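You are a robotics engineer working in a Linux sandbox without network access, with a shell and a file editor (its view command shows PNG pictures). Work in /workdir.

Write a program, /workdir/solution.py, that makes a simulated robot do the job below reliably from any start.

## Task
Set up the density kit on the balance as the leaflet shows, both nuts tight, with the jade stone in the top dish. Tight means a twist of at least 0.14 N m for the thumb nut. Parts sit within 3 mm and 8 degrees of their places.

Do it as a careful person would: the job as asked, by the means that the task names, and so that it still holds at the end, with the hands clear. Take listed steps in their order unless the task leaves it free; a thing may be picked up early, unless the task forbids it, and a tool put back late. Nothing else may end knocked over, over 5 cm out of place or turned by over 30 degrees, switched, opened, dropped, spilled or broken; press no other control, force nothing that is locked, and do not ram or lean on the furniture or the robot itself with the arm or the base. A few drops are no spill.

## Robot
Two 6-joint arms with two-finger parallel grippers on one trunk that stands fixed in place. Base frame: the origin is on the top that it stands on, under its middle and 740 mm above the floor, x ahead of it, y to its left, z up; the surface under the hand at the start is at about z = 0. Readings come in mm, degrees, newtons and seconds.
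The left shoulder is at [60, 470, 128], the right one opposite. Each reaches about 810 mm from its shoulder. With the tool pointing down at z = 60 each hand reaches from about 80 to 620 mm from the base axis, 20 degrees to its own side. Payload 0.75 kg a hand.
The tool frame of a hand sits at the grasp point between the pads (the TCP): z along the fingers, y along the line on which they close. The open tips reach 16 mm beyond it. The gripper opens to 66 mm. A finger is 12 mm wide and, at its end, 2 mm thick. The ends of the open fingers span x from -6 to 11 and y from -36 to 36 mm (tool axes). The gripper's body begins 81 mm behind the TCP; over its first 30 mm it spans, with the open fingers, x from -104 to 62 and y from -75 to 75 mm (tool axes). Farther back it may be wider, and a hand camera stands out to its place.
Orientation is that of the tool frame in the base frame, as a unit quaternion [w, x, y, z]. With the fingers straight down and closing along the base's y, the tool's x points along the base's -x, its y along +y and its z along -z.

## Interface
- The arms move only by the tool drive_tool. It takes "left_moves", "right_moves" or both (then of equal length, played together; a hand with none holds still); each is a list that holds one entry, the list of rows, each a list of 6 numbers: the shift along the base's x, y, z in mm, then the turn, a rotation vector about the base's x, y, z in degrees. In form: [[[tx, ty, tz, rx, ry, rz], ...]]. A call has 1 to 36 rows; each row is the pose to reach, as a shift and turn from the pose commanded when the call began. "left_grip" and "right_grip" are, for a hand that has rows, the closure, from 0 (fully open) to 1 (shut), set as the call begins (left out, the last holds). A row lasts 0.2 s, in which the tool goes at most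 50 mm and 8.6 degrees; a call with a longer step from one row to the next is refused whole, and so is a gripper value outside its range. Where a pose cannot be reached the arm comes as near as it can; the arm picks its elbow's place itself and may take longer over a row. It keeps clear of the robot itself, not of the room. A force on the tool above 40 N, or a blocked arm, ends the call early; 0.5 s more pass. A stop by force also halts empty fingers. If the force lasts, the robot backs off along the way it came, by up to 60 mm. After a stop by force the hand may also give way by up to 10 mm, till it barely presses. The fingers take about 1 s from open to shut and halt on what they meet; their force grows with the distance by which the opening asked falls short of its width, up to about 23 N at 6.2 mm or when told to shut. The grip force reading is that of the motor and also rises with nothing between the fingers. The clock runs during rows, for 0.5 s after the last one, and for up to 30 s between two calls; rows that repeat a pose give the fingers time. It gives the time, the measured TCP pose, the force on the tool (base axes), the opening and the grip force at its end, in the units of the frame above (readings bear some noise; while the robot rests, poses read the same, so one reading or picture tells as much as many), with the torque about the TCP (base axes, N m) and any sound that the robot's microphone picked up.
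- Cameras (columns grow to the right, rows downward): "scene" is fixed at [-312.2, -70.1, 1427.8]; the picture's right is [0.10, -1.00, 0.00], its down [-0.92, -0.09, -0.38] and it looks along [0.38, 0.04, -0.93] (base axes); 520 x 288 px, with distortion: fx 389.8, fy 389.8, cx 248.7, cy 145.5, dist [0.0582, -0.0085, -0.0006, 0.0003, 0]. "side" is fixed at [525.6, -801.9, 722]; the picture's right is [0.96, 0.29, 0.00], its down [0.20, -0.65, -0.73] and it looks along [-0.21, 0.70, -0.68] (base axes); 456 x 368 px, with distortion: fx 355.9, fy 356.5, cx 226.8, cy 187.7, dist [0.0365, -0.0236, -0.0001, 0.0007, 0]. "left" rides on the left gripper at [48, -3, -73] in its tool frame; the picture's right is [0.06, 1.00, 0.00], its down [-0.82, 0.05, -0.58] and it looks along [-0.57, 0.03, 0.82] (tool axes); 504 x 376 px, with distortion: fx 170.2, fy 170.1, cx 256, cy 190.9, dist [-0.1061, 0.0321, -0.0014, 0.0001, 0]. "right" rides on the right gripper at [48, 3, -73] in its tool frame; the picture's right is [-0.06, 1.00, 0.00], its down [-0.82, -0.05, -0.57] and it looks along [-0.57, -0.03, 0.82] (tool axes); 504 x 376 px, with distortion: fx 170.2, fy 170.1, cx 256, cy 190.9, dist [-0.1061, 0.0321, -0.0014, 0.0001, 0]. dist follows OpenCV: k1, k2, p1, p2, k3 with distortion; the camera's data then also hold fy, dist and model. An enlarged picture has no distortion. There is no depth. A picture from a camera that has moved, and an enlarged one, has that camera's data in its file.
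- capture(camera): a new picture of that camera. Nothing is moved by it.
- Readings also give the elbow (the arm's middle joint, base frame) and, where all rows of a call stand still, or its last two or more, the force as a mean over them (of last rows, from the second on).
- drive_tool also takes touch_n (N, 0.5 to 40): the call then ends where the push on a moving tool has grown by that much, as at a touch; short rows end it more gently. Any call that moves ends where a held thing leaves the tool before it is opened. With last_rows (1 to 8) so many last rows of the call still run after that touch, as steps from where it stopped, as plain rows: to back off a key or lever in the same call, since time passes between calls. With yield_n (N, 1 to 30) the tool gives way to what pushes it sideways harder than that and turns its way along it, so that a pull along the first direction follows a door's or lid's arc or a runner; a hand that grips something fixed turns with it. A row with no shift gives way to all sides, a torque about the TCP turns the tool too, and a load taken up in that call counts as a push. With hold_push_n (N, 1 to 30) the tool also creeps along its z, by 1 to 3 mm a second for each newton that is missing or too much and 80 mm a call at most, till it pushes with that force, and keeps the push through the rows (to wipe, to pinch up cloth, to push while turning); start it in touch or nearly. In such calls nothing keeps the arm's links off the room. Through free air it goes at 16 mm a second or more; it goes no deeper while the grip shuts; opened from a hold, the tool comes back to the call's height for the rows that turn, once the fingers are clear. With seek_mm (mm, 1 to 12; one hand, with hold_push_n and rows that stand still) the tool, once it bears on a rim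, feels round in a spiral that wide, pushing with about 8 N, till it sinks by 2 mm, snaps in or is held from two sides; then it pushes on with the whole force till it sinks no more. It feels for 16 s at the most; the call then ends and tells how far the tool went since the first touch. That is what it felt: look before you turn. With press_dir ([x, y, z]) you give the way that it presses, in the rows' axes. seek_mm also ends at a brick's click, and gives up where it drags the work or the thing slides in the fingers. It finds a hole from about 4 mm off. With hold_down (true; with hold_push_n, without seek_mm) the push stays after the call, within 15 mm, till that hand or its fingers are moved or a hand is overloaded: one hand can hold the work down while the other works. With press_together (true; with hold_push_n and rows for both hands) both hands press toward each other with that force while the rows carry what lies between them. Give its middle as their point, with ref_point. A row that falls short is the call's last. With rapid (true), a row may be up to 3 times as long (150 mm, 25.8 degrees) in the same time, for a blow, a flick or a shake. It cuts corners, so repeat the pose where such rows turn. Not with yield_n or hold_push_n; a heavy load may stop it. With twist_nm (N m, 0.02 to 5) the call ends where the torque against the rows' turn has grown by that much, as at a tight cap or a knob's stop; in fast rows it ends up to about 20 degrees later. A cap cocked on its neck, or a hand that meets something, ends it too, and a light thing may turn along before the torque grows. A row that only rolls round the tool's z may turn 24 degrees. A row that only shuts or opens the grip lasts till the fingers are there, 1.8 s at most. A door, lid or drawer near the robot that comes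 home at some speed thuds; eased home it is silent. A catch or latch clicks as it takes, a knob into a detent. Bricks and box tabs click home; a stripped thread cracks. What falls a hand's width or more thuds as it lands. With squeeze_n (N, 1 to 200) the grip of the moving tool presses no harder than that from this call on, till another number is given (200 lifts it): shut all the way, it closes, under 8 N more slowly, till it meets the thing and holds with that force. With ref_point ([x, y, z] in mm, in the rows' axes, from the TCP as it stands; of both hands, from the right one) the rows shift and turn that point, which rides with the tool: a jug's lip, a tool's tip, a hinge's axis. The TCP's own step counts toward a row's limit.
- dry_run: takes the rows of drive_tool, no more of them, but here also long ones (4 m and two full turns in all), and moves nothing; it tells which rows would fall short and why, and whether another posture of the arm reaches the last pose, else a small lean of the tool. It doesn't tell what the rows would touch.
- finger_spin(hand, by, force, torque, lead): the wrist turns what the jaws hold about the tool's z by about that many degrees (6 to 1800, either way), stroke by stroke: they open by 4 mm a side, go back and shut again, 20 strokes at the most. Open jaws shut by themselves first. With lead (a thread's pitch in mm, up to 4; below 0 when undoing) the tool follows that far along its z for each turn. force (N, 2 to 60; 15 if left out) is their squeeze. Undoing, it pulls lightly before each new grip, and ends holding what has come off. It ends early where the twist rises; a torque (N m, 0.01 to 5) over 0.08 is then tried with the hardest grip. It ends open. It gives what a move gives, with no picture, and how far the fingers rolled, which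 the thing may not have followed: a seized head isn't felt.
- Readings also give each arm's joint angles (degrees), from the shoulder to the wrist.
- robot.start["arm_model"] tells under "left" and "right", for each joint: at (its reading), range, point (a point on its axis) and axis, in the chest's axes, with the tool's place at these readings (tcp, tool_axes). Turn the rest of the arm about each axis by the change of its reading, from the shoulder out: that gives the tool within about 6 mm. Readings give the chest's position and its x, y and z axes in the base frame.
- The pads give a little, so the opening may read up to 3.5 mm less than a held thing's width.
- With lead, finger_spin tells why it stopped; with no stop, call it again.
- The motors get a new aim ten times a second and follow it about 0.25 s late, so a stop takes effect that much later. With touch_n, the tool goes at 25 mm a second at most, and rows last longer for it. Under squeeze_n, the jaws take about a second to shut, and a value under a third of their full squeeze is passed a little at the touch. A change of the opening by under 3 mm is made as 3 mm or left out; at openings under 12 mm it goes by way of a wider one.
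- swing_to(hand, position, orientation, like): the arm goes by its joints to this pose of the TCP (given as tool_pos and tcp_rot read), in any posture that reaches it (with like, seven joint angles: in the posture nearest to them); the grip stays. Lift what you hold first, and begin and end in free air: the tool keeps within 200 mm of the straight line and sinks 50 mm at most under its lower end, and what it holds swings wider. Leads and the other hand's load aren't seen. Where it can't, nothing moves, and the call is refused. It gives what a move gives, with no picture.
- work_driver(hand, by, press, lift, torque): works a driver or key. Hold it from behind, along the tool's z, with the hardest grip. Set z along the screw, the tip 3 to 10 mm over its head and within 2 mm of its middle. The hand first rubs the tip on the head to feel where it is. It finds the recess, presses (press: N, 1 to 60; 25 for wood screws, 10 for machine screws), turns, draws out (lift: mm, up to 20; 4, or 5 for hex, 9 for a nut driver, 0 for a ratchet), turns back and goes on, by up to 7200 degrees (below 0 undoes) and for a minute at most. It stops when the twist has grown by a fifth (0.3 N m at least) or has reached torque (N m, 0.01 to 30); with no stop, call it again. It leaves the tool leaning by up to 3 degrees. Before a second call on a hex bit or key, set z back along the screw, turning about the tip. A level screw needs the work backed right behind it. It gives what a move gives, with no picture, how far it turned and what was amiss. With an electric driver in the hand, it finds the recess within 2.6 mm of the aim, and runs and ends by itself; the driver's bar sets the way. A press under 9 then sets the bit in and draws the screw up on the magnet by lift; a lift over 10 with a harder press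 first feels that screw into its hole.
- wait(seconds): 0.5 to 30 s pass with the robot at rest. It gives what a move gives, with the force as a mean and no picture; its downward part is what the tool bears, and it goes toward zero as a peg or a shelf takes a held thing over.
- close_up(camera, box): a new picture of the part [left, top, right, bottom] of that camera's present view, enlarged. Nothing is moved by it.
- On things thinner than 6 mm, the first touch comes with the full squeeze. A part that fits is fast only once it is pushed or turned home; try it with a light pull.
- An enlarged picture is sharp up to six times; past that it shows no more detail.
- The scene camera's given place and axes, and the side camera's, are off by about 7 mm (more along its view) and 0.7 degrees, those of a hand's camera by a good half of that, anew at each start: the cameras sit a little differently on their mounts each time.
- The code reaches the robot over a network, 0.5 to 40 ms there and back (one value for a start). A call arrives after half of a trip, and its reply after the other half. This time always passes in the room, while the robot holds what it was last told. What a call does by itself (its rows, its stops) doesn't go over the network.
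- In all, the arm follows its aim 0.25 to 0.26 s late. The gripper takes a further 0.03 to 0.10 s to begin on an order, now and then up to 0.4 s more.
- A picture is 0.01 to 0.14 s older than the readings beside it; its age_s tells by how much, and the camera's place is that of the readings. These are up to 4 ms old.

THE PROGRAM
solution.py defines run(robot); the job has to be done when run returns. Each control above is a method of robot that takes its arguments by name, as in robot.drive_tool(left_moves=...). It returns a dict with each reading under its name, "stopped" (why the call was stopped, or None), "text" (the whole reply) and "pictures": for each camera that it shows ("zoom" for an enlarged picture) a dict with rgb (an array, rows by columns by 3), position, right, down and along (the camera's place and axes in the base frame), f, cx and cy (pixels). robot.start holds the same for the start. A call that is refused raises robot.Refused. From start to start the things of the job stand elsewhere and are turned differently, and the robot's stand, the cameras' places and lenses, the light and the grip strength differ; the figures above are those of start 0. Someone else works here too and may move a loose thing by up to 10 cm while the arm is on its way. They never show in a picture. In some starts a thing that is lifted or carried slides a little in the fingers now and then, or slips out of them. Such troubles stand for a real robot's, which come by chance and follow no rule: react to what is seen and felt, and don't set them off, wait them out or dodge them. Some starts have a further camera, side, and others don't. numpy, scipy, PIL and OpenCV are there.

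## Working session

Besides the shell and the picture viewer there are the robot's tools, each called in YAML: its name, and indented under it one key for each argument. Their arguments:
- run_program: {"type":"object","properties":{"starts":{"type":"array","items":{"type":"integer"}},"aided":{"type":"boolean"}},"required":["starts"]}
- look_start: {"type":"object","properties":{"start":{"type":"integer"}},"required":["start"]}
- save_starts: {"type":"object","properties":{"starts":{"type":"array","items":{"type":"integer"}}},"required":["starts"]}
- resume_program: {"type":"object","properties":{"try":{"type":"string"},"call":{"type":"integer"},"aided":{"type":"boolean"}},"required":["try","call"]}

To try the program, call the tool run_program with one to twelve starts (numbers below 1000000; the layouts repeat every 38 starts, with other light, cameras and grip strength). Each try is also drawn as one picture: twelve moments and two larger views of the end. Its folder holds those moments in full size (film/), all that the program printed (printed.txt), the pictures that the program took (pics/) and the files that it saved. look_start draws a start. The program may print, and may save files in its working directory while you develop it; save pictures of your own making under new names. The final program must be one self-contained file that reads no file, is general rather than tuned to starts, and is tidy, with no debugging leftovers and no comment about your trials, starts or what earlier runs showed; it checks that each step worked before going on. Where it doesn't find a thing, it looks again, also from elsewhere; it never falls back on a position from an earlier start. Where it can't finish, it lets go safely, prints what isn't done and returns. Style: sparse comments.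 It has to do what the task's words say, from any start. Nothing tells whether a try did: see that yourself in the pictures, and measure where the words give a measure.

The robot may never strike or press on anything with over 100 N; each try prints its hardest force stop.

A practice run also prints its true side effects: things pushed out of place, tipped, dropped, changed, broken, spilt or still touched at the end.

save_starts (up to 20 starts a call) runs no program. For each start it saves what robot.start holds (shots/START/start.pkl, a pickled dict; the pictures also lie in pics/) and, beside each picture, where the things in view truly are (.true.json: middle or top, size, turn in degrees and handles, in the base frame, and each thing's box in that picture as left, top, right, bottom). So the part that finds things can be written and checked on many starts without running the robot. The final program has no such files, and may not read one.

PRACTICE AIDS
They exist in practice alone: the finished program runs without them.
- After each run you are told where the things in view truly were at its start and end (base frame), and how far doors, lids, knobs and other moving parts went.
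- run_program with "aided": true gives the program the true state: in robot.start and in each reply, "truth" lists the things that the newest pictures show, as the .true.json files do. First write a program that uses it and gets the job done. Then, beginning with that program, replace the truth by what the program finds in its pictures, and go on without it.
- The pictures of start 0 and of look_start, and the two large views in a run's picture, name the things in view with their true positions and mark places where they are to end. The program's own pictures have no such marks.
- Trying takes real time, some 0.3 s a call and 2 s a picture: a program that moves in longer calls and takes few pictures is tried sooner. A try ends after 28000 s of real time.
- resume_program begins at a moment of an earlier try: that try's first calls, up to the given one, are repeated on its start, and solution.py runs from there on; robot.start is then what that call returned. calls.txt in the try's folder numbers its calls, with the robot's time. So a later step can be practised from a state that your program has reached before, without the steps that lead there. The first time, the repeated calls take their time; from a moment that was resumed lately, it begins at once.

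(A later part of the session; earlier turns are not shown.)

```bash
cd /workdir; sed -n 600,650p runs/037_start27/log.txt | grep -v CHECKPOINT | cut -c1-200; cat src/e_arm.py
```

```text
 560  2012     fit beaker 0.45 n227 odd 1.5 [-0.88  0.11  0.21 -0.07 -0.34  0.  ]
 560  2012 confirm> beaker [   0.6    0.4   -0.    -0.5   -0.1 -135. ]
 560  2012 === STEP (6, 'post') clock 825.2
 562  2029 pick left post tilt 15 q [-54.  58.  38.  15.  81. -78.]
 565  2038     CATCH UP post 0.53 -> 0.67 n250 [ 6.1   4.83 -0.72 -0.44  3.06  8.7 ]
 565  2038     fit post 0.69 n218 odd 0.6 [ 0.32 -0.01  0.08 -0.03  0.08  1.33]
 565  2038 TROUBLE Trouble('the post has been moved') pick<fetch<mount<advance
 567  2042 === STEP (6, 'post') clock 844.7
 568  2055 lose post
 568  2055 TROUBLE Trouble('no grip brings the post to its place') fetch<mount<advance
 568  2055 === STEP (6, 'post') clock 851.3
 570  2064 look_at> left [450   0   5] d340
 576  2070   FOUND post left 0.60 [445.  -4.   5.] yaw -158 lean 89
 576  2070 searched left missing []
 576  2070 examine post
 578  2079 look_at> left [445.  -4.   5.] d173
 578  2079 lose post
 579  2082   FOUND post left 0.56 [445.  -3.   5.] yaw -157 lean 89
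 610  2100 pick left post tilt 15 q [-53.  49.  55.  -6.  62.  17.]
 613  2108     fit post 0.68 n202 odd 2.2 [-0.6  -0.72  0.14 -0.03  0.61  0.96]
 613  2108 TROUBLE Trouble('the post has been moved') pick<fetch<mount<advance
 615  2114 === STEP (6, 'post') clock 884.7
 638  2130 pick left post tilt 20 q [-56.  55.  43.  20.  77.  98.]
 642  2143     fit post 0.75 n132 odd 0.4 [-0.56 -0.34  0.56 -0.01 -0.03  0.23]
 642  2143 TROUBLE Trouble('the post has been moved') pick<fetch<mount<advance
 644  2148 === STEP (6, 'post') clock 904.3
 691  2171 pick left post tilt 15 q [-54.  57.  39.  14.  80. -78.]
 694  2181     fit post 0.55 n249 odd 0.9 [-0.   -0.32 -0.57 -0.15  0.38  0.47]
 694  2181 TROUBLE Trouble('the post has been moved') pick<fetch<mount<advance
 696  2184 === STEP (6, 'post') clock 923.6
 727  2201 pick left post tilt 15 q [-53.  48.  56.  -5.  62.  17.]
 730  2210     fit post 0.66 n200 odd 0.8 [-0.05  0.68 -0.38  0.01  0.27  0.55]
 730  2210 TROUBLE Trouble('the post has been moved') pick<fetch<mount<advance
 732  2214 === STEP (6, 'post') clock 940.7
 755  2229 pick left post tilt 20 q [-56.  55.  45.  20.  75.  97.]
 759  2239     fit post 0.74 n132 odd 0.1 [-0.51  0.   -0.08 -0.01 -0.05  0.13]
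 759  2239 TROUBLE Trouble('the post has been moved') pick<fetch<mount<advance
 763  2251 END clock 966.5 cpu 176


# ---------------------------------------------------------------- driving the soft arms
class Trouble(Exception):
    pass


def gravity(base, q):
    """The torques (N m) that the arm's own weight puts on its joints."""
    F = chain(base, q)
    torque = np.zeros(6)
    for k, centre, mass in ((1, (30, 0, 210), 0.8), (2, (0, 0, 105), 0.32), (3, (0, 0, -50), 0.41),
                            (4, (0, 0, 45), 0.12), (5, (-12, 0, 100), 0.75)):
        for j in range(1, k + 1):
            (x, y, _), axis = apply(F[k], centre) - F[j][:3, 3], F[j][:3, (2, 1, 1, 2, 1, 2)[j]]
            torque[j] += 0.00981 * mass * (x * axis[1] - y * axis[0])
    return torque


class Lag:
    """How far each joint's aim has to lead it, learnt from every free move.

    Each joint has a constant, a sag, friction, friction under load and a passing drift. The last six numbers tell how
    far the pose that the robot holds as commanded lies off the one reckoned here."""
    DRIFT = np.array([0.09, 0.1, 0.13, 0.1, 0.12, 0.1])
    OFFSET = np.arange(30, 36)

    def __init__(self, base, q):
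        self.base = base
        self.x = np.r_[0.05, 0, 0.17, 0, 0, 0, -0.186, 0.64, 0.072, 0, -0.05, -0.06, 0.125, 0.08, 0,
                       0, -0.4, 0.1, 0, 0, -0.05, -0.55, 0.18, 0, 0, 0, 0, 0.11, 0, 0, np.zeros(6)]
        sags = 0, 0.025, 0.025, 0.15, 0.2, 0
        self.P = spread(*np.ravel([(0.05, s, 0.08, s / 2, d) for s, d in zip(sags, self.DRIFT)]), *np.zeros(6))
        self.restart(q, 2)

    def terms(self, q, way):
        H, K = np.zeros((6, 36)), np.linalg.pinv(jacobian(self.base, q), 1e-3)
        for j, load in enumerate(gravity(self.base, q)):
            H[j, 5 * j:5 * j + 5] = 1, load, way[j], way[j] * abs(load), 1
        H[:, 30:] = -np.c_[K[:, :3], K[:, 3:] @ fk(self.base, q)[:3, :3]]
        return H

    def lead(self, q, way):
        return self.terms(q, way) @ self.x

    def fade(self, index, keep, sigma):
        self.x[index] *= keep
        self.P[index] *= keep
        self.P[:, index] *= keep
        self.P[index, index] += np.square(sigma)

    def learn(self, q, way, seen):
        miss = jacobian(self.base, q) @ (seen - self.lead(q, way))
        if norm(miss[:3]) > 7 or norm(miss[3:]) > 2.5:
            self.fade(self.OFFSET, 1, np.repeat([norm(miss[:3]), norm(miss[3:])], 3) / 2)
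        self.fade(np.arange(4, 30, 5), 0.7, 0.71 * self.DRIFT)
        self.fade(np.arange(0, 30, 5), 0.99, 0.012)
        for h, lag in zip(self.terms(q, way)[way != 0], seen[way != 0]):
            doubt = h @ self.P @ h + 0.11 ** 2
            doubt = max(doubt, (lag - h @ self.x) ** 2 / 9)
            gain = self.P @ h / doubt
            self.x += gain * (lag - h @ self.x)
            self.P -= np.outer(gain, h @ self.P)

    def restart(self, q, doubt=1):
        """At the start and after a stop, the robot takes the measured pose and half of the sag as commanded."""
        self.fade(self.OFFSET, 0, doubt * np.array([1.5, 1.5, 2, 0.3, 0.3, 0.3]))
        sag = jacobian(self.base, q) @ self.lead(q, np.zeros(6))
        self.x[self.OFFSET] = np.r_[sag[:3], sag[3:] @ fk(self.base, q)[:3, :3]] / 2


class Arm:
    def __init__(self, robot, belief, side):
        self.robot, self.side, self.sign = robot, side, 1 if side == 'left' else -1
        self.base = np.array([60, 470 * self.sign, 128.0])
        self.reply, self.width = robot.start, robot.start[side + '_grip_width']
        self.aim = self.read_pose(robot.start)
        self.hand = Hand(belief, self.base, self.read_joints(robot.start))
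        self.lag, self.known = Lag(self.base, self.hand.q), False
        self.held, self.held_width, self.unseen, self.misses = None, 52.0, 0, []
        self.wide = Picture(robot.start['pictures'][side])
        self.camera = Node(belief, self.hand, inv(self.aim) @ self.wide.given, spread(3, 3, 6, 0.4, 0.4, 0.4))

    def read_pose(self, reply):
        return from_quat(reply[self.side + '_tool_pos'], reply[self.side + '_tcp_rot'])

    def read_joints(self, reply):
        """The joint angles, refined from the finer reading of the pose unless the arm is stretched."""
        coarse = np.array(reply[self.side + '_joint angles'])[[0, 1, 3, 4, 5, 6]]
        coarse[[0, 3, 5]] *= -self.sign
        q = ik(self.base, self.read_pose(reply), coarse)
        return coarse if q is None else q

    @property
    def q(self):
        """The joints' true angles, as far as they are known."""
        return self.hand.q + self.hand.error

    def take(self, reply):
        if self.side + '_tool_pos' in reply:
            self.reply, self.width = reply, reply[self.side + '_grip_width']
            self.hand.read(self.read_joints(reply))

    @property
    def gripping(self):
        return self.width > 0.6 * self.held_width

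    @property
    def push(self):
        """The force (N) with which the tool bears down, the joints' friction included."""
        return self.reply[self.side + '_force'][2]

    @property
    def bears(self):
        return self.push > 12

    @property
    def twist(self):
        """The torque (N m) with which the held thing resists a clockwise turn about the vertical."""
        z = self.hand.pose[:3, 2]
        return float(z @ self.reply[self.side + '_torque'] / z[2])

    def joints(self, T):
        return ik(self.base, T, self.q)

    def aim_for(self, q, way):
        read = q - self.hand.error
        read = read + self.lag.lead(read, way)
        read[2] = max(read[2], 17)
        return fk(self.base, np.clip(read, Q_LOW, Q_HIGH))

    def send(self, aims, **options):
        """Play the commanded poses, in as few calls as the tool allows; gives the reason for a stop."""
        aims = list(aims)
        for _ in range(40):
            rows, last = [], np.zeros(6)
            while aims and len(rows) < 36 and norm(last[3:]) < 140:
                row = diff(aims[0], self.aim)
                share = max(norm(row[:3] - last[:3]) / 48, norm(row[3:] - last[3:]) / 8.3)
                if share > 1:
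                    row = last + (row - last) / np.ceil(share)
                else:
                    aims.pop(0)
                rows.append(row)
                last = row
            reply = self.robot.drive_tool(**{self.side + '_moves': [np.round(rows, 4).tolist()]}, **options)
            self.aim = moved(self.aim, last)
            self.take(reply)
            if reply['stopped']:
                self.aim = self.read_pose(reply)
                self.lag.restart(self.hand.q)
                return reply['stopped']
            if 'out of reach' in reply['text']:
                self.lag.fade(Lag.OFFSET, 1, (5, 5, 5, 1, 1, 1))
            if not aims:
                break
        return None

    def meets_itself(self, T):
        """Whether the robot would hold the tool back from the pose T near the arm's own foot or the mast."""
        out = min(((T[:3, 3] - foot) * (1, 1, 0) for foot in (self.base, np.zeros(3))), key=norm)
        if norm(out) > 235 or T[2, 3] > 125:
            return False
        high, low = (ik(self.base, pose(-5 * unit(out)) @ raised(T, height)) for height in (120, -2))
        if high is None or low is None:
            return True
        path = [*np.linspace(self.q, high, 7)[1:], (high + low) / 2, low]
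        rows = [diff(self.aim_for(q, np.zeros(6)), self.aim).tolist() for q in path]
        short = re.search(r'fall short: rows? ([\d, ]+)', self.robot.dry_run(**{self.side + '_moves': [rows]})['text'])
        return bool(short) and str(len(rows)) in re.findall(r'\d+', short[1])

    def follow(self, path, pace=1.0, free=True, rest=2, **options):
        """Run through the true joint angles of the path, leading each joint by its lag."""
        path = np.array([self.q] + list(path))
        poses = [fk(self.base, q) for q in path]
        steps = [diff(b, a) for a, b in zip(poses, poses[1:])]
        length = np.r_[0, np.cumsum([max(norm(d[:3]) / 36, norm(d[3:]) / 7.2, np.abs(dq).max() / 7.2, 1e-6) / pace
                                     for d, dq in zip(steps, np.diff(path, axis=0))])]
        n = max(1, int(np.ceil(length[-1] + min(length[-1], 2.5) - 0.3)))
        speed = np.minimum(np.minimum(np.arange(n) + 1.0, 0.7 * (n - np.arange(n))), 3)
        at = np.r_[0, np.cumsum(speed)] / speed.sum() * length[-1]
        points = np.array([np.interp(at, length, column) for column in path.T]).T
        idle = np.ptp(path, axis=0) < 0.04
        aims, way = [], np.zeros(6)
        for before, q in zip(points, points[1:]):
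            way = np.where(idle, 0, np.where(np.abs(q - before) > 0.002, np.sign(q - before), way))
            if not aims:
                aims.append(self.aim_for(before, 0.6 * way))
            aims.append(self.aim_for(q, way))
        return self.arrive(aims + aims[-1:] * rest, way * (np.abs(path[-1] - path[0]) > 0.3) * free, **options)

    def arrive(self, aims, way, **options):
        stopped = self.send(aims, **options)
        q = self.hand.q
        aimed = ik(self.base, self.aim, q)
        if way.any() and aimed is not None and not stopped and not self.bears:
            self.lag.learn(q, way, aimed - q)
        return stopped

    def hop(self, T, rise, free=True):
        """Up and down again onto the pose T, so that each joint comes in from the same side every time."""
        high, low = self.line(raised(T, rise))[-1], self.line(T)[-1]
        way = np.where(low - high < -0.05, -1.0, 1.0)
        back = high - way * np.maximum(np.array([0.3, 0, 0, 0.5, 0.3, 0.5]) - np.abs(low - high), 0)
        down = [self.aim_for(high + share * (low - high), way) for share in (0, 0, 0.35, 0.65, 0.87, 1, 1)]
        return self.arrive([self.aim_for(back, -way)] * 3 + down, way * free)

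    def line(self, T, start=None):
        """Joint angles along the straight way of the tool to the pose T."""
        start = self.hand.pose if start is None else start
        d = diff(T, start)
        n = int(max(norm(d[:3]) / 12, norm(d[3:]) / 5)) + 1
        path = [self.joints(moved(start, d * (i + 1) / n)) for i in range(n)]
        if any(q is None for q in path):
            raise Trouble('the %s arm does not reach that far' % self.side)
        return path

    def relax(self):
        """Take the push off whatever the tool bears on."""
        self.send([self.aim_for(self.q, np.zeros(6))] * 2)

    def grip(self, width, squeeze=200):
        self.send([self.aim], **{self.side + '_grip': float(np.clip(1 - width / 66, 0, 1))}, squeeze_n=squeeze)

    @property
    def parts(self):
        return gripper(self.hand.pose, self.width)
```

View /workdir/runs/037_start27/film.png

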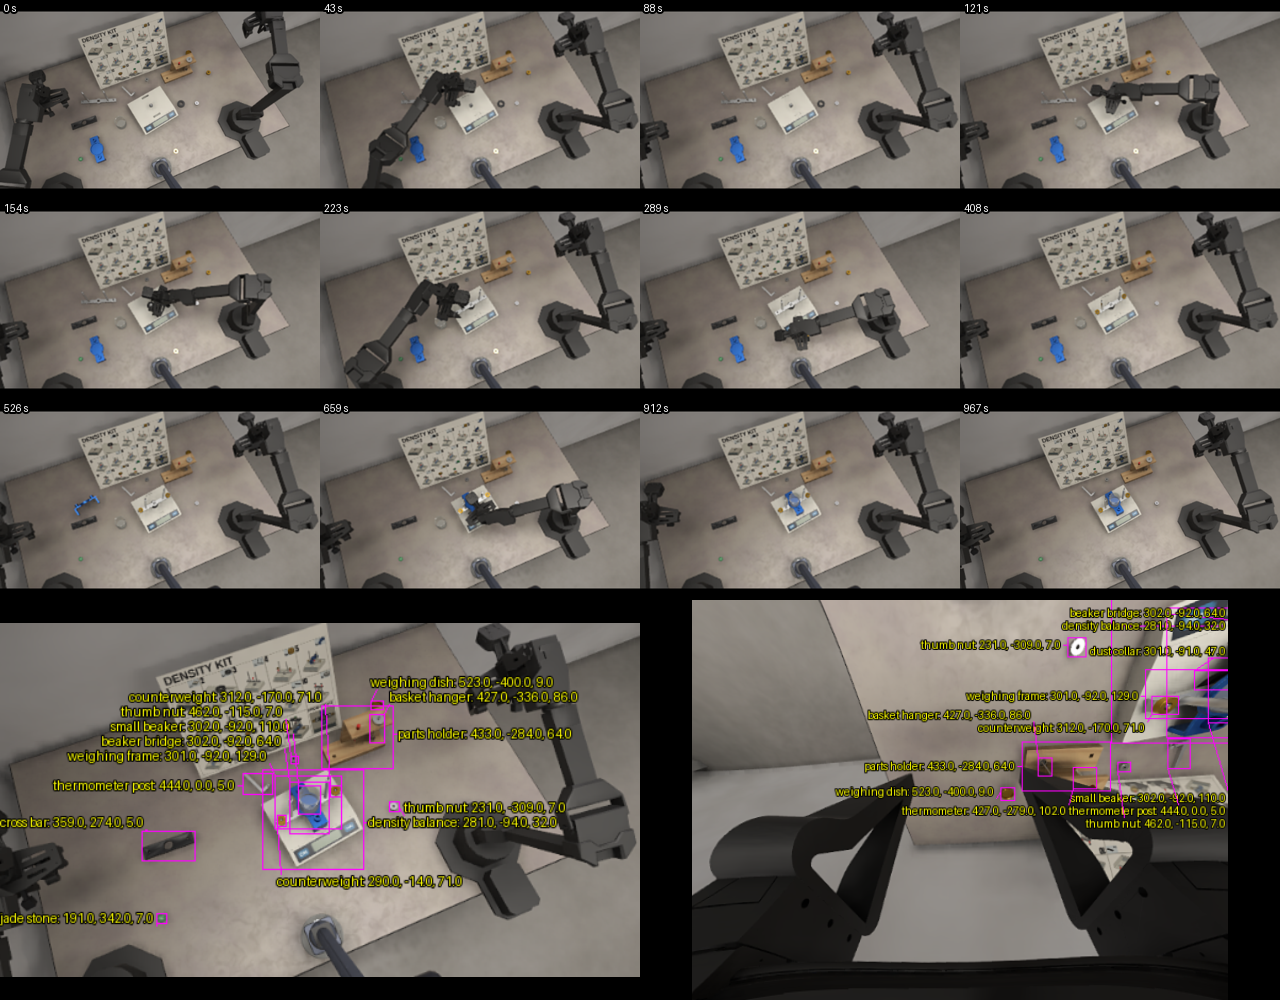

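```bash
cd /workdir; cat tmp/raw.py; python3 tmp/raw.py 037_start27 560 568 | cut -c1-260; python3 tmp/raw.py 037_start27 178 196 | cut -c1-260;  python3 tmp/raw.py 037_start27 314 324 | cut -c1-260
```

```text
import pickle,numpy as np,sys
np.set_printoptions(precision=1,suppress=True,linewidth=220)
C=pickle.load(open('/workdir/runs/%s/calls.pkl'%sys.argv[1],'rb'))
for n,nm,k,r in C:
    if int(sys.argv[2])<=n<=int(sys.argv[3]) and nm=='drive_tool':
        s='left' if 'left_moves' in k else 'right'; R=np.array(k[s+'_moves'][0])
        extra=[l for l in r['text'].split('\n') if not l.startswith(('clock','left','right','chest'))]
        print(n,s[0],len(R),'first',R[0][:3],'last',R[-1],'pos',r[s+'_tool_pos'],'q',np.array(r[s+'_joint angles'])[[0,1,3,4,5,6]],'F',r[s+'_force'],k.get(s+'_grip',''),' '.join(extra)[:int(sys.argv[4]) if len(sys.argv)>4 else 150])
561 r 27 first [  0.5   1.4 -14.3] last [   0.9 -403.5  119.2    8.     3.5 -140.5] pos [303.0, -491.9, 301.5] q [ -7.3 -23.   98.9   2.7  99.6  -8.2] F [4.2, -0.3, 4.5]  
562 r 1 first [-2.8 -2.8 -1.3] last [-2.8 -2.8 -1.3  0.1 -0.  -1.7] pos [300.7, -495.0, 299.6] q [ -8.2 -23.6  99.7   2.7  99.3  -7.1] F [5.7, -0.7, 3.4]  
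563 l 1 first [0. 0. 0.] last [0. 0. 0. 0. 0. 0.] pos [282.7, 439.5, 301.9] q [  5.3 -26.5 101.5   2.8 100.5  14. ] F [-0.9, -0.5, -1.5] 0.6060606060606061 
564 l 22 first [ 0.2  0.7 -1.6] last [ 158.2 -381.4 -229.5    4.8   -6.1   15.3] pos [440.1, 60.6, 69.1] q [ 50.8  43.3  54.4 -10.5  79.2  75.2] F [1.4, -1.0, 3.2]  
566 l 1 first [0. 0. 0.] last [0. 0. 0. 0. 0. 0.] pos [439.6, 61.2, 66.9] q [ 50.9  43.3  54.9 -10.8  79.   75.5] F [2.8, -2.2, 2.6] 0.4772727272727273 
567 l 7 first [ 3.7 -3.4 18. ] last [ 0.6 -0.8 48.5 -1.7 -1.2  0.2] pos [440.8, 58.9, 94.8] q [ 51.   43.4  49.4 -10.6  84.3  74.9] F [-1.0, 1.3, -3.1]  
568 l 18 first [-2.   2.4 -4.7] last [-160.4  385.8  168.6    1.6    6.   -20.4] pos [283.4, 441.9, 287.5] q [  8.4 -27.7 105.2  -1.5  97.1  10.8] F [3.9, -1.5, 3.4]  
179 l 1 first [0. 0. 0.] last [0. 0. 0. 0. 0. 0.] pos [299.3, 459.8, 298.6] q [  2.1 -23.8 100.1   0.4  99.4   3.2] F [-1.0, -0.6, -1.3] 0.36363636363636365 
180 l 36 first [ 6.1 -0.9 -2.4] last [ -66.5 -458.7  -33.6  -33.9  -13.  -125. ] pos [229.2, 5.1, 263.2] q [ 57.3  20.6  61.5  33.   89.8 -67.4] F [-3.9, 7.6, -3.1]  
181 l 18 first [ -9.8 -11.7 -12.9] last [-176.9 -103.2 -196.9   -6.6    3.7  -35.7] pos [51.8, -98.2, 66.6] q [ 77.6  46.3  57.9  41.7  78.1 -96.4] F [-0.2, 6.1, 0.7]  
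183 l 7 first [1.1 1.8 3.4] last [  2.    3.5 -27.6   0.9   0.2   0.4] pos [52.1, -96.6, 41.5] q [ 77.6  47.9  59.9  42.   75.5 -98.8] F [0.3, -2.0, 1.9]  
186 l 11 first [-19.2   2.   20.9] last [-35.3   7.3   9.    0.5  -0.7   0. ] pos [17.6, -89.3, 49.3] q [ 81.2  44.4  64.7  42.   72.5 -96. ] F [1.1, 3.4, 1.1]  
187 l 5 first [-1.2 -0.7  5.1] last [ -2.   -0.1 -16.2  -0.2  -0.1  -0.2] pos [16.2, -90.1, 34.1] q [ 81.3  45.6  65.5  42.5  70.8 -97.4] F [1.3, -1.7, 1.7]  
190 l 9 first [-0.4 -2.2  6.8] last [-21.1  -8.7 -13.6  -0.7  -0.3   0.1] pos [13.4, -90.7, 32.5] q [ 81.7  45.6  65.8  42.5  70.2 -97.5] F [0.0, -0.5, 2.0]  
191 l 10 first [-19.3 -10.2  18.1] last [-15.6  -4.7 -16.    0.2  -0.    0.3] pos [-3.4, -96.6, 35.8] q [ 83.6  45.6  65.1  42.6  68.7 -96.3] F [1.0, 3.9, 2.7]  
192 l 10 first [-4.7 -5.3 15. ] last [ -1.1   1.1 -19.1   1.1   0.2  -0.2] pos [-10.1, -103.1, 44.6] q [ 84.4  45.6  63.4  42.5  68.8 -96. ] F [0.8, -4.1, 1.2]  
193 l 10 first [2.8 0.2 5.1] last [  6.1   8.1 -28.5   3.    0.5   0.6] pos [-7.3, -99.8, 41.5] q [ 84.   45.9  63.3  42.2  69.8 -95.5] F [-0.3, -0.7, 1.5]  
194 l 10 first [ 0.7 -3.9  7.2] last [  3.8   5.5 -26.1   2.1   0.4   0.8] pos [-3.2, -99.3, 37.6] q [ 83.6  46.2  63.6  42.3  69.6 -95.5] F [0.7, -2.4, 2.7]  
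195 l 10 first [-3.5 -4.9 10.2] last [ -0.6   5.6 -22.8   1.8   0.6   0.3] pos [-4.9, -101.1, 40.0] q [ 83.8  46.3  63.   42.3  69.7 -95.3] F [0.0, -1.6, 2.6]  
196 l 1 first [0. 0. 0.] last [0. 0. 0. 0. 0. 0.] pos [-5.1, -100.7, 38.8] q [ 83.8  46.3  63.1  42.3  69.7 -95.3] F [1.3, -1.9, 2.2] 0.3666666666666667 
314 l 1 first [0. 0. 0.] last [0. 0. 0. 0. 0. 0.] pos [242.0, 248.4, 45.8] q [  37.9   13.3  115.7   18.9   76.7 -150.3] F [0.5, 0.9, 7.3] 1.0 
315 l 9 first [ 6.8 -5.7  8.7] last [ 7.3 -4.9 58.5 -1.3 -1.8 -0.4] pos [246.3, 246.3, 92.6] q [  37.8    8.8  111.3   18.3   85.  -147.8] F [-0.2, -1.5, -6.6]  
317 l 36 first [-0.3  0.1 -6.6] last [ -18.9 -104.9   50.8   34.8  -27.2   72.1] pos [228.3, 140.9, 149.1] q [ 63.2  13.4  89.   -0.5  92.4 -39.3] F [-3.3, 6.4, -4.6]  
318 l 36 first [-1.7 -3.2  2.2] last [  48.7 -104.6  112.4  -30.6  -43.4   86.8] pos [277.5, 35.7, 259.3] q [ 76.5  20.8  61.9 -33.4  92.2  61.6] F [-2.4, 8.0, -4.7]  
319 l 29 first [ 2.  -2.9  1.4] last [ -25.   -78.2 -159.5   -9.1    8.8   24.1] pos [271.4, -28.9, 108.8] q [ 76.2  43.1  50.4 -25.6  90.6  95.8] F [-1.2, 34.3, 5.3]  
```

```bash
cd /workdir; cat src/f_plan.py
```

```text
# ---------------------------------------------------------------- choosing postures, grips and ways
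FOREARM = Shape()
FOREARM.rod(38, -30, 320)
NEVER = 1e3


def opening(width):
    return min(66.0, width + 18)


def strain(arm, q):
    """How awkward the posture is."""
    if q is None or q[2] < 28 or not 14 < q[4] < 121 or abs(q[3]) > 115 or abs(q[5]) > 165 or q[2] > 168:
        return NEVER
    swing = max(300 * np.sin(np.radians(q[1] + a)) * np.sin(np.radians(q[0])) + extra for a, extra in ((0, -10), (11.2, 0)))
    if arm.side == 'left' and swing > 65 or abs(q[0]) > 125:
        return NEVER
    return (max(0, 62 - q[2]) / 22) ** 2 + (max(0, 35 - q[4], q[4] - 105) / 14) ** 2 + (q[3] / 80) ** 2 + (q[5] / 170) ** 4


class Planner:
    def __init__(self, arms, things):
        self.arms, self.things = arms, things

    def other(self, arm):
        return self.arms[arm is self.arms[0]]

    def obstacles(self, arm, skip=(), partner=False):
        out = [(s, np.eye(4)) for s in ROOM]
        out += [(t.shape, t.pose) for t in self.things if t.found and t not in skip and t is not arm.held]
        if partner:
            other = self.other(arm)
            out += other.parts + [(FOREARM, chain(other.base, other.q)[2])]
        return out

    @staticmethod
    def room(parts, obstacles, limit):
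        for a, A in parts:
            for b, B in obstacles:
                limit = gap(a, A, b, B, limit)
                if limit <= 0:
                    return limit
        return limit

    def crowding(self, arm, T, width, rise, obstacles):
        """How tight it is for the gripper at the pose T and on the way straight up from it."""
        body, fingers = 20.0, 6.0
        for height in np.linspace(0, rise, int(rise / 30) + 2):
            parts = gripper(raised(T, height), width)
            body = self.room(parts[:1], obstacles, body)
            fingers = self.room([(s, raised(S, 5 * (height == 0))) for s, S in parts[1:]], obstacles, fingers)
            if body < 5 or fingers < 2:
                return NEVER
        if self.room([(FOREARM, chain(arm.base, arm.joints(T))[2])], obstacles, 20) < 20:
            return NEVER
        return ((20 - body) / 9) ** 2 + ((6 - fingers) / 2.5) ** 2

    @staticmethod
    def effort(arm, T, rise):
        low = strain(arm, ik(arm.base, T))
        if low == NEVER:
            return NEVER
        failed = sum(max(0, 6 - norm(d[3:]) / 5) for d in (diff(T, S) for S in arm.misses) if norm(d[:3]) < 30)
        return 0.6 * low + 0.4 * strain(arm, ik(arm.base, raised(T, rise))) + failed

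    def best_pose(self, arm, poses, G, width, rise, obstacles, limit=50.0):
        """Of the poses of a thing, the cost and index of the best one for the grip G."""
        best = limit, None
        for cost, k in sorted((self.effort(arm, X @ G, rise), k) for k, X in enumerate(poses)):
            if cost >= best[0]:
                break
            cost += self.crowding(arm, poses[k] @ G, width, rise, obstacles)
            if cost < best[0] and not arm.meets_itself(poses[k] @ G):
                best = cost, k
        return best

    def holds(self, thing, poses, grips, rise, spare):
        """For each arm and grip that will do at one of the poses: the cost and the index of that pose."""
        out = {}
        for arm in self.arms:
            obstacles = self.obstacles(arm, [thing])
            for i, (G, width, _) in enumerate(grips):
                cost, k = self.best_pose(arm, poses, G, min(66, width + spare), rise, obstacles, 15.0)
                if k is not None:
                    out[arm, i] = cost, k
        return out

    def strokes(self, thing, poses, grips, rise, spare):
        """As holds, for poses in a ring round a thread: the start of the longest clockwise stroke."""
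        out = {}
        for arm in self.arms:
            obstacles = self.obstacles(arm, [thing])
            for i, (G, width, _) in enumerate(grips):
                joints = [ik(arm.base, X @ G) for X in poses]
                good = [self.effort(arm, X @ G, 14) < 3 and self.crowding(arm, X @ G, width + spare, 14, obstacles) < 4
                        for X in poses]
                for k, X in enumerate(poses):
                    n = 0
                    while n < 22 and good[k - n] and good[k - n - 1] and norm(joints[k - n] - joints[k - n - 1]) < 45:
                        n += 1
                    cost = 24 / max(n, 1) + self.effort(arm, X @ G, rise) / 2 if n > 1 else NEVER
                    if cost < out.get((arm, i), (20,))[0]:
                        out[arm, i] = cost, k
        return out

    def arc(self, arm, thing, X, G, width):
        """How far the tool, at G on the thing's pose X, can turn clockwise about the thing's axis."""
        obstacles, q = self.obstacles(arm, [thing]), ik(arm.base, X @ G)
        for a in range(5, 330, 5):
            T = X @ rz(-a) @ G
            q = ik(arm.base, T, q)
            if strain(arm, q) > 3.5 or self.crowding(arm, T, width, 0, obstacles) > 5:
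                break
        return a - 5

    def spots(self, thing, arms, count=10):
        """Free places on the table, those first that the arms reach with ease."""
        P = apply(lying(thing.shape, pose(R=thing.pose[:3, :3])), thing.shape.skin()[0])
        pad = Shape()
        pad.rod(np.hypot(P[:, 0], P[:, 1]).max() + 25, 1, 60)
        obstacles = self.obstacles(arms[0], [thing])[1:]
        grid = [(x, y) for x in range(90, 541, 30) for y in range(-420, 421, 30)]
        out = []
        for x, y in sorted(grid, key=lambda p: sum((norm(p - arm.base[:2]) - 380) ** 2 for arm in arms)):
            if all(np.hypot(x - a, y - b) > 50 for a, b in out) and self.room([(pad, shift(x, y))], obstacles, 5) > 4:
                out.append((x, y))
                if len(out) == count:
                    break
        return out

    def stand(self, arm, thing, G, width, rests, drop=0):
        """A pose, as near to one of the rests as the grip G allows, in which to let the thing go on the table."""
        obstacles, spots = self.obstacles(arm, [thing]), self.spots(thing, [arm])
        for rest in rests:
            steeper = unit(np.cross(UP, (rest @ G)[:3, 2]))
            for lean in (0, 7, 13, 19):
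                X = lying(thing.shape, turn(lean * steeper) @ rest)
                poses = [shift(x, y, drop) @ rz(a) @ X for x, y in spots for a in range(0, 360, 30)]
                if self.room(gripper(X @ G, width)[:1], obstacles[:1], 6) + drop > 5.5:
                    k = self.best_pose(arm, poses, G, opening(width), 45, obstacles, 15.0)[1]
                    if k is not None:
                        return poses[k]
        return None

    def stopover(self, thing, grips, first, second):
        """Where to put the thing down so that a hold of first brings it and one of second takes it on.

        Both map (arm, grip index) to a cost."""
        best = NEVER, None, None
        rest = max(thing.kind.rests + thing.kind.falls, key=lambda R: R[2, :3] @ thing.pose[2, :3])
        yaws = [rz(a) @ rest for a in range(0, 360, 30 if len(thing.turns()) < 3 else 360)]
        for a, b in ((a, b) for a in self.arms for b in self.arms):
            ends = [sorted((c, i) for (arm, i), c in end.items() if arm is mine)[:4] for end, mine in ((first, a), (second, b))]
            if not all(ends) or ends[0][0][0] + ends[1][0][0] >= best[0]:
                continue
            obstacles = self.obstacles(a, [thing])
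            for x, y in self.spots(thing, (a, b)):
                for Y in yaws:
                    poses = [shift(x, y) @ Y @ S for S in thing.turns()]
                    total, legs = 0, []
                    for end, arm, later in ((ends[0], a, ends[1][0][0]), (ends[1], b, 0)):
                        leg = best[0] - total - later, None, None
                        for cost, i in end:
                            if cost < leg[0]:
                                G, width, _ = grips[i]
                                more, k = self.best_pose(arm, poses, G, opening(width), 45, obstacles, min(leg[0] - cost, 15))
                                leg = leg if k is None else (cost + more, i, k)
                        if leg[1] is None:
                            break
                        total += leg[0]
                        legs.append(leg)
                    else:
                        best = total + 0.1, (a, legs[0][1]), poses[legs[0][2]]
        return best

    def takes(self, thing):
        """Grips from above on a thing that does not stand upright."""
        X, grips = thing.pose, []
        floor = apply(X, thing.shape.skin()[0])[:, 2].min() + 0.8
        for point, axis, width, cost in thing.kind.handles:
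            p = apply(X, point)
            for across in (X[:3, axis], -X[:3, axis]):
                for tilt in (-35, -20, 0, 15, 30, 42) if abs(across[2]) < 0.4 else ():
                    T = grasp(p, max(floor, p[2] - 6), np.degrees(np.arctan2(-across[0], across[1])), tilt)
                    G = inv(X) @ pose(p) @ turn(np.degrees(np.cross(T[:3, 1], across))) @ pose(-p) @ T
                    coming = [part for back in (0, 15, 30) for part in gripper(G @ shift(z=-back), width + 10)]
                    if self.room(coming, [(thing.shape, np.eye(4))], 2) > 1:
                        grips.append((G, width, cost + abs(tilt) / 25))
        return grips

    def clash(self, *grips):
        """How awkward two grips on one thing are together, as either hand comes or leaves with its fingers open."""
        least = 10
        for backs in ((0, 0), (0, 1), (1, 0), (0, 12), (12, 0), (0, 28), (28, 0)):
            hands = [gripper(G @ shift(z=-back), w + (14 if back else -1.5)) for (G, w), back in zip(grips, backs)]
            least = self.room(*hands, least)
            if least < 2.5:
                return NEVER
        return ((10 - least) / 4) ** 2 + ((angle(*[G[:3, 2] for G, _ in grips]) - 95) / 40) ** 2

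    def meeting(self, giver, G1, G2, thing):
        """The cost and pose of the thing in the air at which the giver, holding it by G1, offers it for the grip G2."""
        taker, across = self.other(giver), unit(G2[:3, 2] - G1[:3, 2]) * giver.sign
        down = unit(G1[:3, 2] + G2[:3, 2])
        level = inv(pose((G1[:3, 3] + G2[:3, 3]) / 2, np.c_[np.cross(across, -down), across, -down]))
        poses = [shift(x, y, z) @ rz(yaw) @ ry(pitch) @ rx(roll) @ level for x in (220, 320, 400) for y in (-80, 80)
                 for z in (150, 260, 360) for yaw in (-25, 0, 25) for pitch in (-50, -25, 0) for roll in (-15, 15)]
        obstacles = self.obstacles(giver, [thing])
        costs = [strain(giver, ik(giver.base, X @ G1)) + strain(taker, ik(taker.base, X @ G2)) + X[2, 3] / 300 for X in poses]
        for k in np.argsort(costs)[:60]:
            X = poses[k]
            parts = gripper(X @ G1, 66) + gripper(X @ G2, 66) + [(thing.shape, X)]
            if costs[k] < 20 and self.room(parts, obstacles, 40) >= 40:
                return costs[k], X
        return NEVER, None

    def rightings(self, thing, takes, onward):
        """For each arm and take, the best way on: to stand the thing up, or to pass it to the other arm's grip of onward."""
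        spins, grips, out = thing.kind.turns[::1 if thing.kind.period else 6], thing.kind.grips, {}
        for giver in self.arms:
            last = sorted((c, i) for (arm, i), c in onward.items() if arm is not giver)[:9]
            for j, (G, width, first) in enumerate(takes):
                if len(thing.kind.rests) == 1 and G[2, 2] < -0.5:
                    if self.stand(giver, thing, G, width, thing.kind.rests) is not None:
                        out[giver, j] = first + 2, None, None, None
                pairs = [(cost + self.clash((G, width), (S @ grips[i][0], grips[i][1])), i, k)
                         for cost, i in last for k, S in enumerate(spins) if first < 3]
                for cost, i, k in sorted(pairs)[:3]:
                    more, X = self.meeting(giver, G, spins[k] @ grips[i][0], thing) if cost < NEVER else (NEVER, None)
                    if first + cost + more / 2 < out.get((giver, j), (50,))[0]:
                        out[giver, j] = first + cost + more / 2, i, spins[k], X
        return out

    def view(self, arm, point, distance, taken=(), floor=0, merit=None):
        """The cost and pose from which the hand's camera sees the point, unlike the poses taken."""
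        obstacles, options = self.obstacles(arm), []
        for azimuth, tilt, farther in product(range(0, 360, 20), (-10, 5, 20, 35, 50), (0, 50, 110)):
            T = pose(point) @ rz(azimuth) @ ry(168 - tilt) @ shift(z=-distance - farther) @ ry(12) @ shift(-48, 0, 73)
            alike = sum(max(0, 1 - norm(diff(T, S)[3:]) / 90) for S in taken)
            cost = strain(arm, ik(arm.base, T))
            if cost < NEVER and T[2, 3] > floor:
                options.append((cost + 6 * alike + (tilt / 70) ** 2 + farther / 14 - (merit(arm, T) if merit else 0), T))
        for cost, T in sorted(options, key=lambda o: o[0]):
            if self.room(gripper(T, 66), obstacles, 35) >= 35:
                return cost, T
        return NEVER, None

    def way(self, arm, T):
        """Joint angles along a clear way to the pose T, and the pace at which to go."""
        start, goal = arm.q, ik(arm.base, T)
        if goal is None:
            raise Trouble('the %s arm does not reach that far' % arm.side)
        obstacles = self.obstacles(arm, partner=True)
        ends = [(fk(arm.base, q)[:3, 3], self.free(arm, q, obstacles, 30)) for q in (start, goal)]

        def clear(q):
            if q is None or strain(arm, q) == NEVER and min(norm(q - start), norm(q - goal)) > 25:
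                return False
            p = fk(arm.base, q)[:3, 3]
            need = min([30 - slack] + [room - 3 + 0.15 * max(norm(p - at) - 9 * slack, 0) for at, room in ends])
            return self.free(arm, q, obstacles, max(need, 0.1)) >= need

        def passable(*corners):
            path = self.sample(arm, corners)
            return all(clear(q) for q in path[1::3] + path[2::3] + path[::3])

        z = [p[2] for p, _ in ends]
        overs = [self.above(arm, start, top - z[0]) + self.above(arm, goal, top - z[1])
                 for top in max(z) + np.array([0, 40, 90, 150])]
        for slack in (0, 7, 13):
            for vias in [[]] + overs:
                if passable(start, *vias, goal):
                    return self.sample(arm, [start, *vias, goal]), 1 - slack / 25
        for slack in (7, 13):
            corners = self.explore(start, goal, passable, 70 * slack)
            if corners:
                return self.sample(arm, corners), 0.7 - slack / 50
        raise Trouble('the %s arm finds no clear way' % arm.side)

    @staticmethod
    def explore(start, goal, passable, rounds):
        """Grow trees of postures from both ends until they meet, then cut the corners that can be cut."""
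        chance, trees = np.random.default_rng(rounds), ([[start]], [[goal]])
        low, high = np.minimum(start, goal) - (25, 35, 20, 40, 30, 40), np.maximum(start, goal) + (25, 15, 30, 40, 30, 40)
        for k in range(rounds):
            target = chance.uniform(low, high) if k % 4 < 2 else trees[k % 2][-1][-1] + chance.normal(0, 10, 6)
            for tree, steps in ((trees[k % 2], 1), (trees[1 - k % 2], 20)):
                branch = min(tree, key=lambda b: norm(b[-1] - target))
                for _ in range(steps):
                    q = branch[-1] + (target - branch[-1]) * min(1, 14 / max(norm(target - branch[-1]), 1e-6))
                    if norm(target - branch[-1]) < 1e-3 or not passable(branch[-1], q):
                        break
                    branch = branch + [q]
                    tree.append(branch)
                if steps == 1:
                    first, target = branch, branch[-1]
            if norm(branch[-1] - target) < 1e-3:
                corners = (first + branch[-2::-1])[::1 - 2 * (k % 2)]
                for _ in range(40):
                    i, j = sorted(chance.integers(0, len(corners), 2))
                    if j > i + 1 and passable(corners[i], corners[j]):
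                        del corners[i + 1:j]
                return corners
        return None

    @staticmethod
    def levelled(arm, q):
        """The posture near q in which the held thing leans by 6 degrees at most."""
        X = fk(arm.base, q) @ arm.held.local
        righting = unit(np.cross(X[:3, 2], UP)) * max(angle(X[:3, 2], UP) - 6, 0)
        level = ik(arm.base, moved(X, np.r_[0, 0, 0, righting]) @ inv(arm.held.local), q)
        return level if level is not None and norm(level - q) < 70 else None

    def free(self, arm, q, obstacles, limit):
        F = chain(arm.base, q)
        parts = gripper(F[6], arm.width) + [(FOREARM, F[2])]
        if arm.held:
            parts.append((arm.held.shape, F[6] @ arm.held.local))
        return self.room(parts, obstacles, limit)

    def sample(self, arm, corners):
        path = []
        for a, b in zip(corners, corners[1:]):
            n = int(max(norm(diff(fk(arm.base, a), fk(arm.base, b))[:3]) / 18, np.abs(b - a).max() / 4)) + 1
            path += list(np.linspace(a, b, n + 1)[1:])
        return [self.levelled(arm, q) for q in path] if arm.held and arm.held.name == 'beaker' and arm.held.pose[2, 2] > 0.9 else path

    @staticmethod
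    def above(arm, q, height):
        """A list of one posture that much higher, or of none."""
        T = fk(arm.base, q)
        inward = unit(np.r_[arm.base[:2] - T[:2, 3], 0])
        for pull in (0, 20, 45, 75, 110, 150, -40, -90):
            up = ik(arm.base, pose(pull * inward) @ raised(T, height))
            if strain(arm, up) < NEVER:
                return [up]
        return []
```

```bash
cd /workdir; cat t_ck.py | head -50; cat src/d_belief.py; cat runs/037_start27/printed.txt | tail -40 | cut -c1-220
```

```text
exec(open('t_plan.py').read().split("if __name__")[0])
def ck_job(path):
    class M:
        Refused=KeyError
        start=pickle.load(open(os.path.dirname(path)+'/start.pkl','rb'))
    i=int(path.split('start')[1].split('/')[0])%38
    job=mock_job(i if i<20 else 0); load_state(job,path); return job
if __name__=='__main__':
    job=ck_job(sys.argv[1]); k0=job.left_to_do()[0]
    print([(t.name,t.pose[:2,3].round(0).tolist(),round(yaw_of(t.pose))) for t in job.things if t.parent is None])
    for name in('holds','stopover','meeting'):
        def w(*a,f=getattr(job.plan,name),name=name):
            r=f(*a)
            if name=='holds': print(name,sorted((round(c,1),k[0].side[0],k[1]) for k,(c,_) in r.items())[:8].__repr__().replace('np.float64',''))
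            if name=='stopover': print(name,r[0])
            return r
        setattr(job.plan,name,w)
    print(job.part_for(STEPS[k0]).pose)
    try: job.mount(k0)
    except Trouble as e: print(e)
    print(job.txt)


# ---------------------------------------------------------------- what is known: one Kalman filter over a tree of poses
class Belief:
    def __init__(self):
        self.P, self.nodes = np.zeros((0, 0)), []

    def claim(self, cov):
        n = len(self.P)
        self.P = np.pad(self.P, (0, 6))
        self.P[n:, n:] = cov
        return slice(n, n + 6)

    def between(self, node, base):
        """How the state's errors twist the node, in its own frame, against the base."""
        return adjoint(inv(node.pose)) @ (node.rates() - (base.rates() if base else 0))

    def doubt(self, node, base=None):
        J = self.between(node, base)
        return J @ self.P @ J.T

    def learn(self, J, H, pull):
        """Take in a measurement of J times the error, with the information H and the information vector pull."""
        PJ = self.P @ J.T
        K = PJ @ np.linalg.inv(np.eye(len(H)) + H @ J @ PJ)
        self.P -= K @ H @ PJ.T
        self.P = (self.P + self.P.T) / 2
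        step = K @ pull
        for node in self.nodes:
            node.nudge(step)

    def pin(self, node, base, wanted, sigma):
        """Take in that the node stands at the pose wanted on the base."""
        H = np.linalg.inv(spread(*sigma))
        self.learn(self.between(node, base), H, H @ untwist(inv(node.on(base)) @ wanted))

    def rewrite(self, slot, J):
        A = np.eye(len(self.P))
        A[slot] = J
        self.P = A @ self.P @ A.T

    def blur(self, slot, cov, keep=1.0):
        self.P[slot] *= keep
        self.P[:, slot] *= keep
        self.P[slot, slot] += cov


def about(T, pivot, cov):
    """The covariance of twists in the frame pivot, as twists in the frame T."""
    A = adjoint(inv(T) @ pivot)
    return A @ cov @ A.T


class Node:
    def __init__(self, belief, parent, local, cov):
        self.belief, self.parent, self.local, self.slot = belief, parent, local, belief.claim(cov)
        belief.nodes.append(self)

    @property
    def pose(self):
        return self.parent.pose @ self.local if self.parent else self.local

    def on(self, base):
        return inv(base.pose) @ self.pose if base else self.pose

    def rates(self):
        J = self.parent.rates() if self.parent else np.zeros((6, len(self.belief.P)))
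        J[:, self.slot] += adjoint(self.pose)
        return J

    def nudge(self, step):
        self.local = self.local @ twist(step[self.slot])

    def hang_on(self, parent):
        self.belief.rewrite(self.slot, self.belief.between(self, parent))
        self.parent, self.local = parent, self.on(parent)

    def put(self, parent, local, cov):
        self.parent, self.local = parent, local
        self.belief.blur(self.slot, cov, 0.0)

    def loosen(self, cov):
        self.belief.blur(self.slot, cov)


class Thing(Node):
    def __init__(self, belief, name):
        super().__init__(belief, None, np.eye(4), np.eye(6))
        self.name, self.kind, self.shape = name, KINDS[name], KINDS[name].shape
        self.located = self.sure = self.doubtful = self.fell = False
        self.missed, self.turned, self.firm = 0, 0.0, 0

    @property
    def tight(self):
        """Whether a nut has surely borne the full twist."""
        return self.firm > 2

    @property
    def found(self):
        return self.located and (not isinstance(self.parent, Thing) or self.parent.found)

    @property
    def root(self):
        return self.parent.root if isinstance(self.parent, Thing) else self

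    @property
    def middle(self):
        return apply(self.pose, np.mean(self.shape.skin()[1:], axis=0))

    def turns(self):
        """The turns about the vertical that leave it looking the same."""
        return self.kind.turns[:None if abs(self.pose[2, 2]) > 0.9 else 1]

    def lay(self, T, reach, turn):
        """Believe it at rest on the table, within the reach (mm) and the turn (degrees) of the pose T."""
        z, lean = (3, 1.5) if self.fell else (0.6, 0.8) if self.name == 'post' else (0.3, 0.15)
        self.put(None, T, about(T, pose(T[:3, 3]), spread(reach, reach, z, lean, lean, turn)))

    def relabel(self, S):
        J = np.zeros((6, len(self.belief.P)))
        J[:, self.slot] = adjoint(inv(S))
        self.belief.rewrite(self.slot, J)
        self.local = self.local @ S

    def rides_on(self, node):
        return self.parent is node or isinstance(self.parent, Thing) and self.parent.rides_on(node)


class Hand:
    """The tool's true pose: the joints as read, with fixed offsets and some play that changes with the posture."""
    PLAY = spread(0.06, 0.12, 0.15, 0.15, 0.2, 0.12)

    def __init__(self, belief, base, q):
        self.belief, self.base, self.q = belief, base, q
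        J = jacobian(base, q)[:3]
        self.slot = belief.claim(np.linalg.inv(np.eye(6) / 1.9 ** 2 + J.T @ J / 12 ** 2))
        self.play_slot = belief.claim(self.PLAY)
        self.offset, self.play = np.zeros(6), np.zeros(6)
        self.nudge(np.zeros(len(belief.P)))
        belief.nodes.append(self)

    @property
    def error(self):
        return self.offset + self.play

    def rates(self):
        J = np.zeros((6, len(self.belief.P)))
        J[:, self.slot] = J[:, self.play_slot] = adjoint(pose(self.pose[:3, 3])) @ jacobian(self.base, self.q + self.error)
        return J

    def nudge(self, step):
        self.offset, self.play = self.offset + step[self.slot], self.play + step[self.play_slot]
        self.pose = fk(self.base, self.q + self.error)

    def read(self, q):
        keep = np.exp(-(norm(q - self.q) + 0.15) / 45)
        self.belief.blur(self.play_slot, (1 - keep * keep) * self.PLAY, keep)
        self.q, self.play = q, keep * self.play
        self.pose = fk(self.base, q + self.error)
Trouble: the left hand does not get at the weight
Trouble: the balance is not where it was
Trouble: the bridge is not seen in the hand
Trouble: the bridge is not seen in the hand
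Trouble: the bridge does not go in
Trouble: the post has been moved
Trouble: no grip brings the post to its place
Trouble: the post has been moved
Trouble: the post has been moved
Trouble: the post has been moved
Trouble: the post has been moved
Trouble: the post has been moved
left [6, 7, 8, 9, 10, 11, 12, 13] clock 966.5
```

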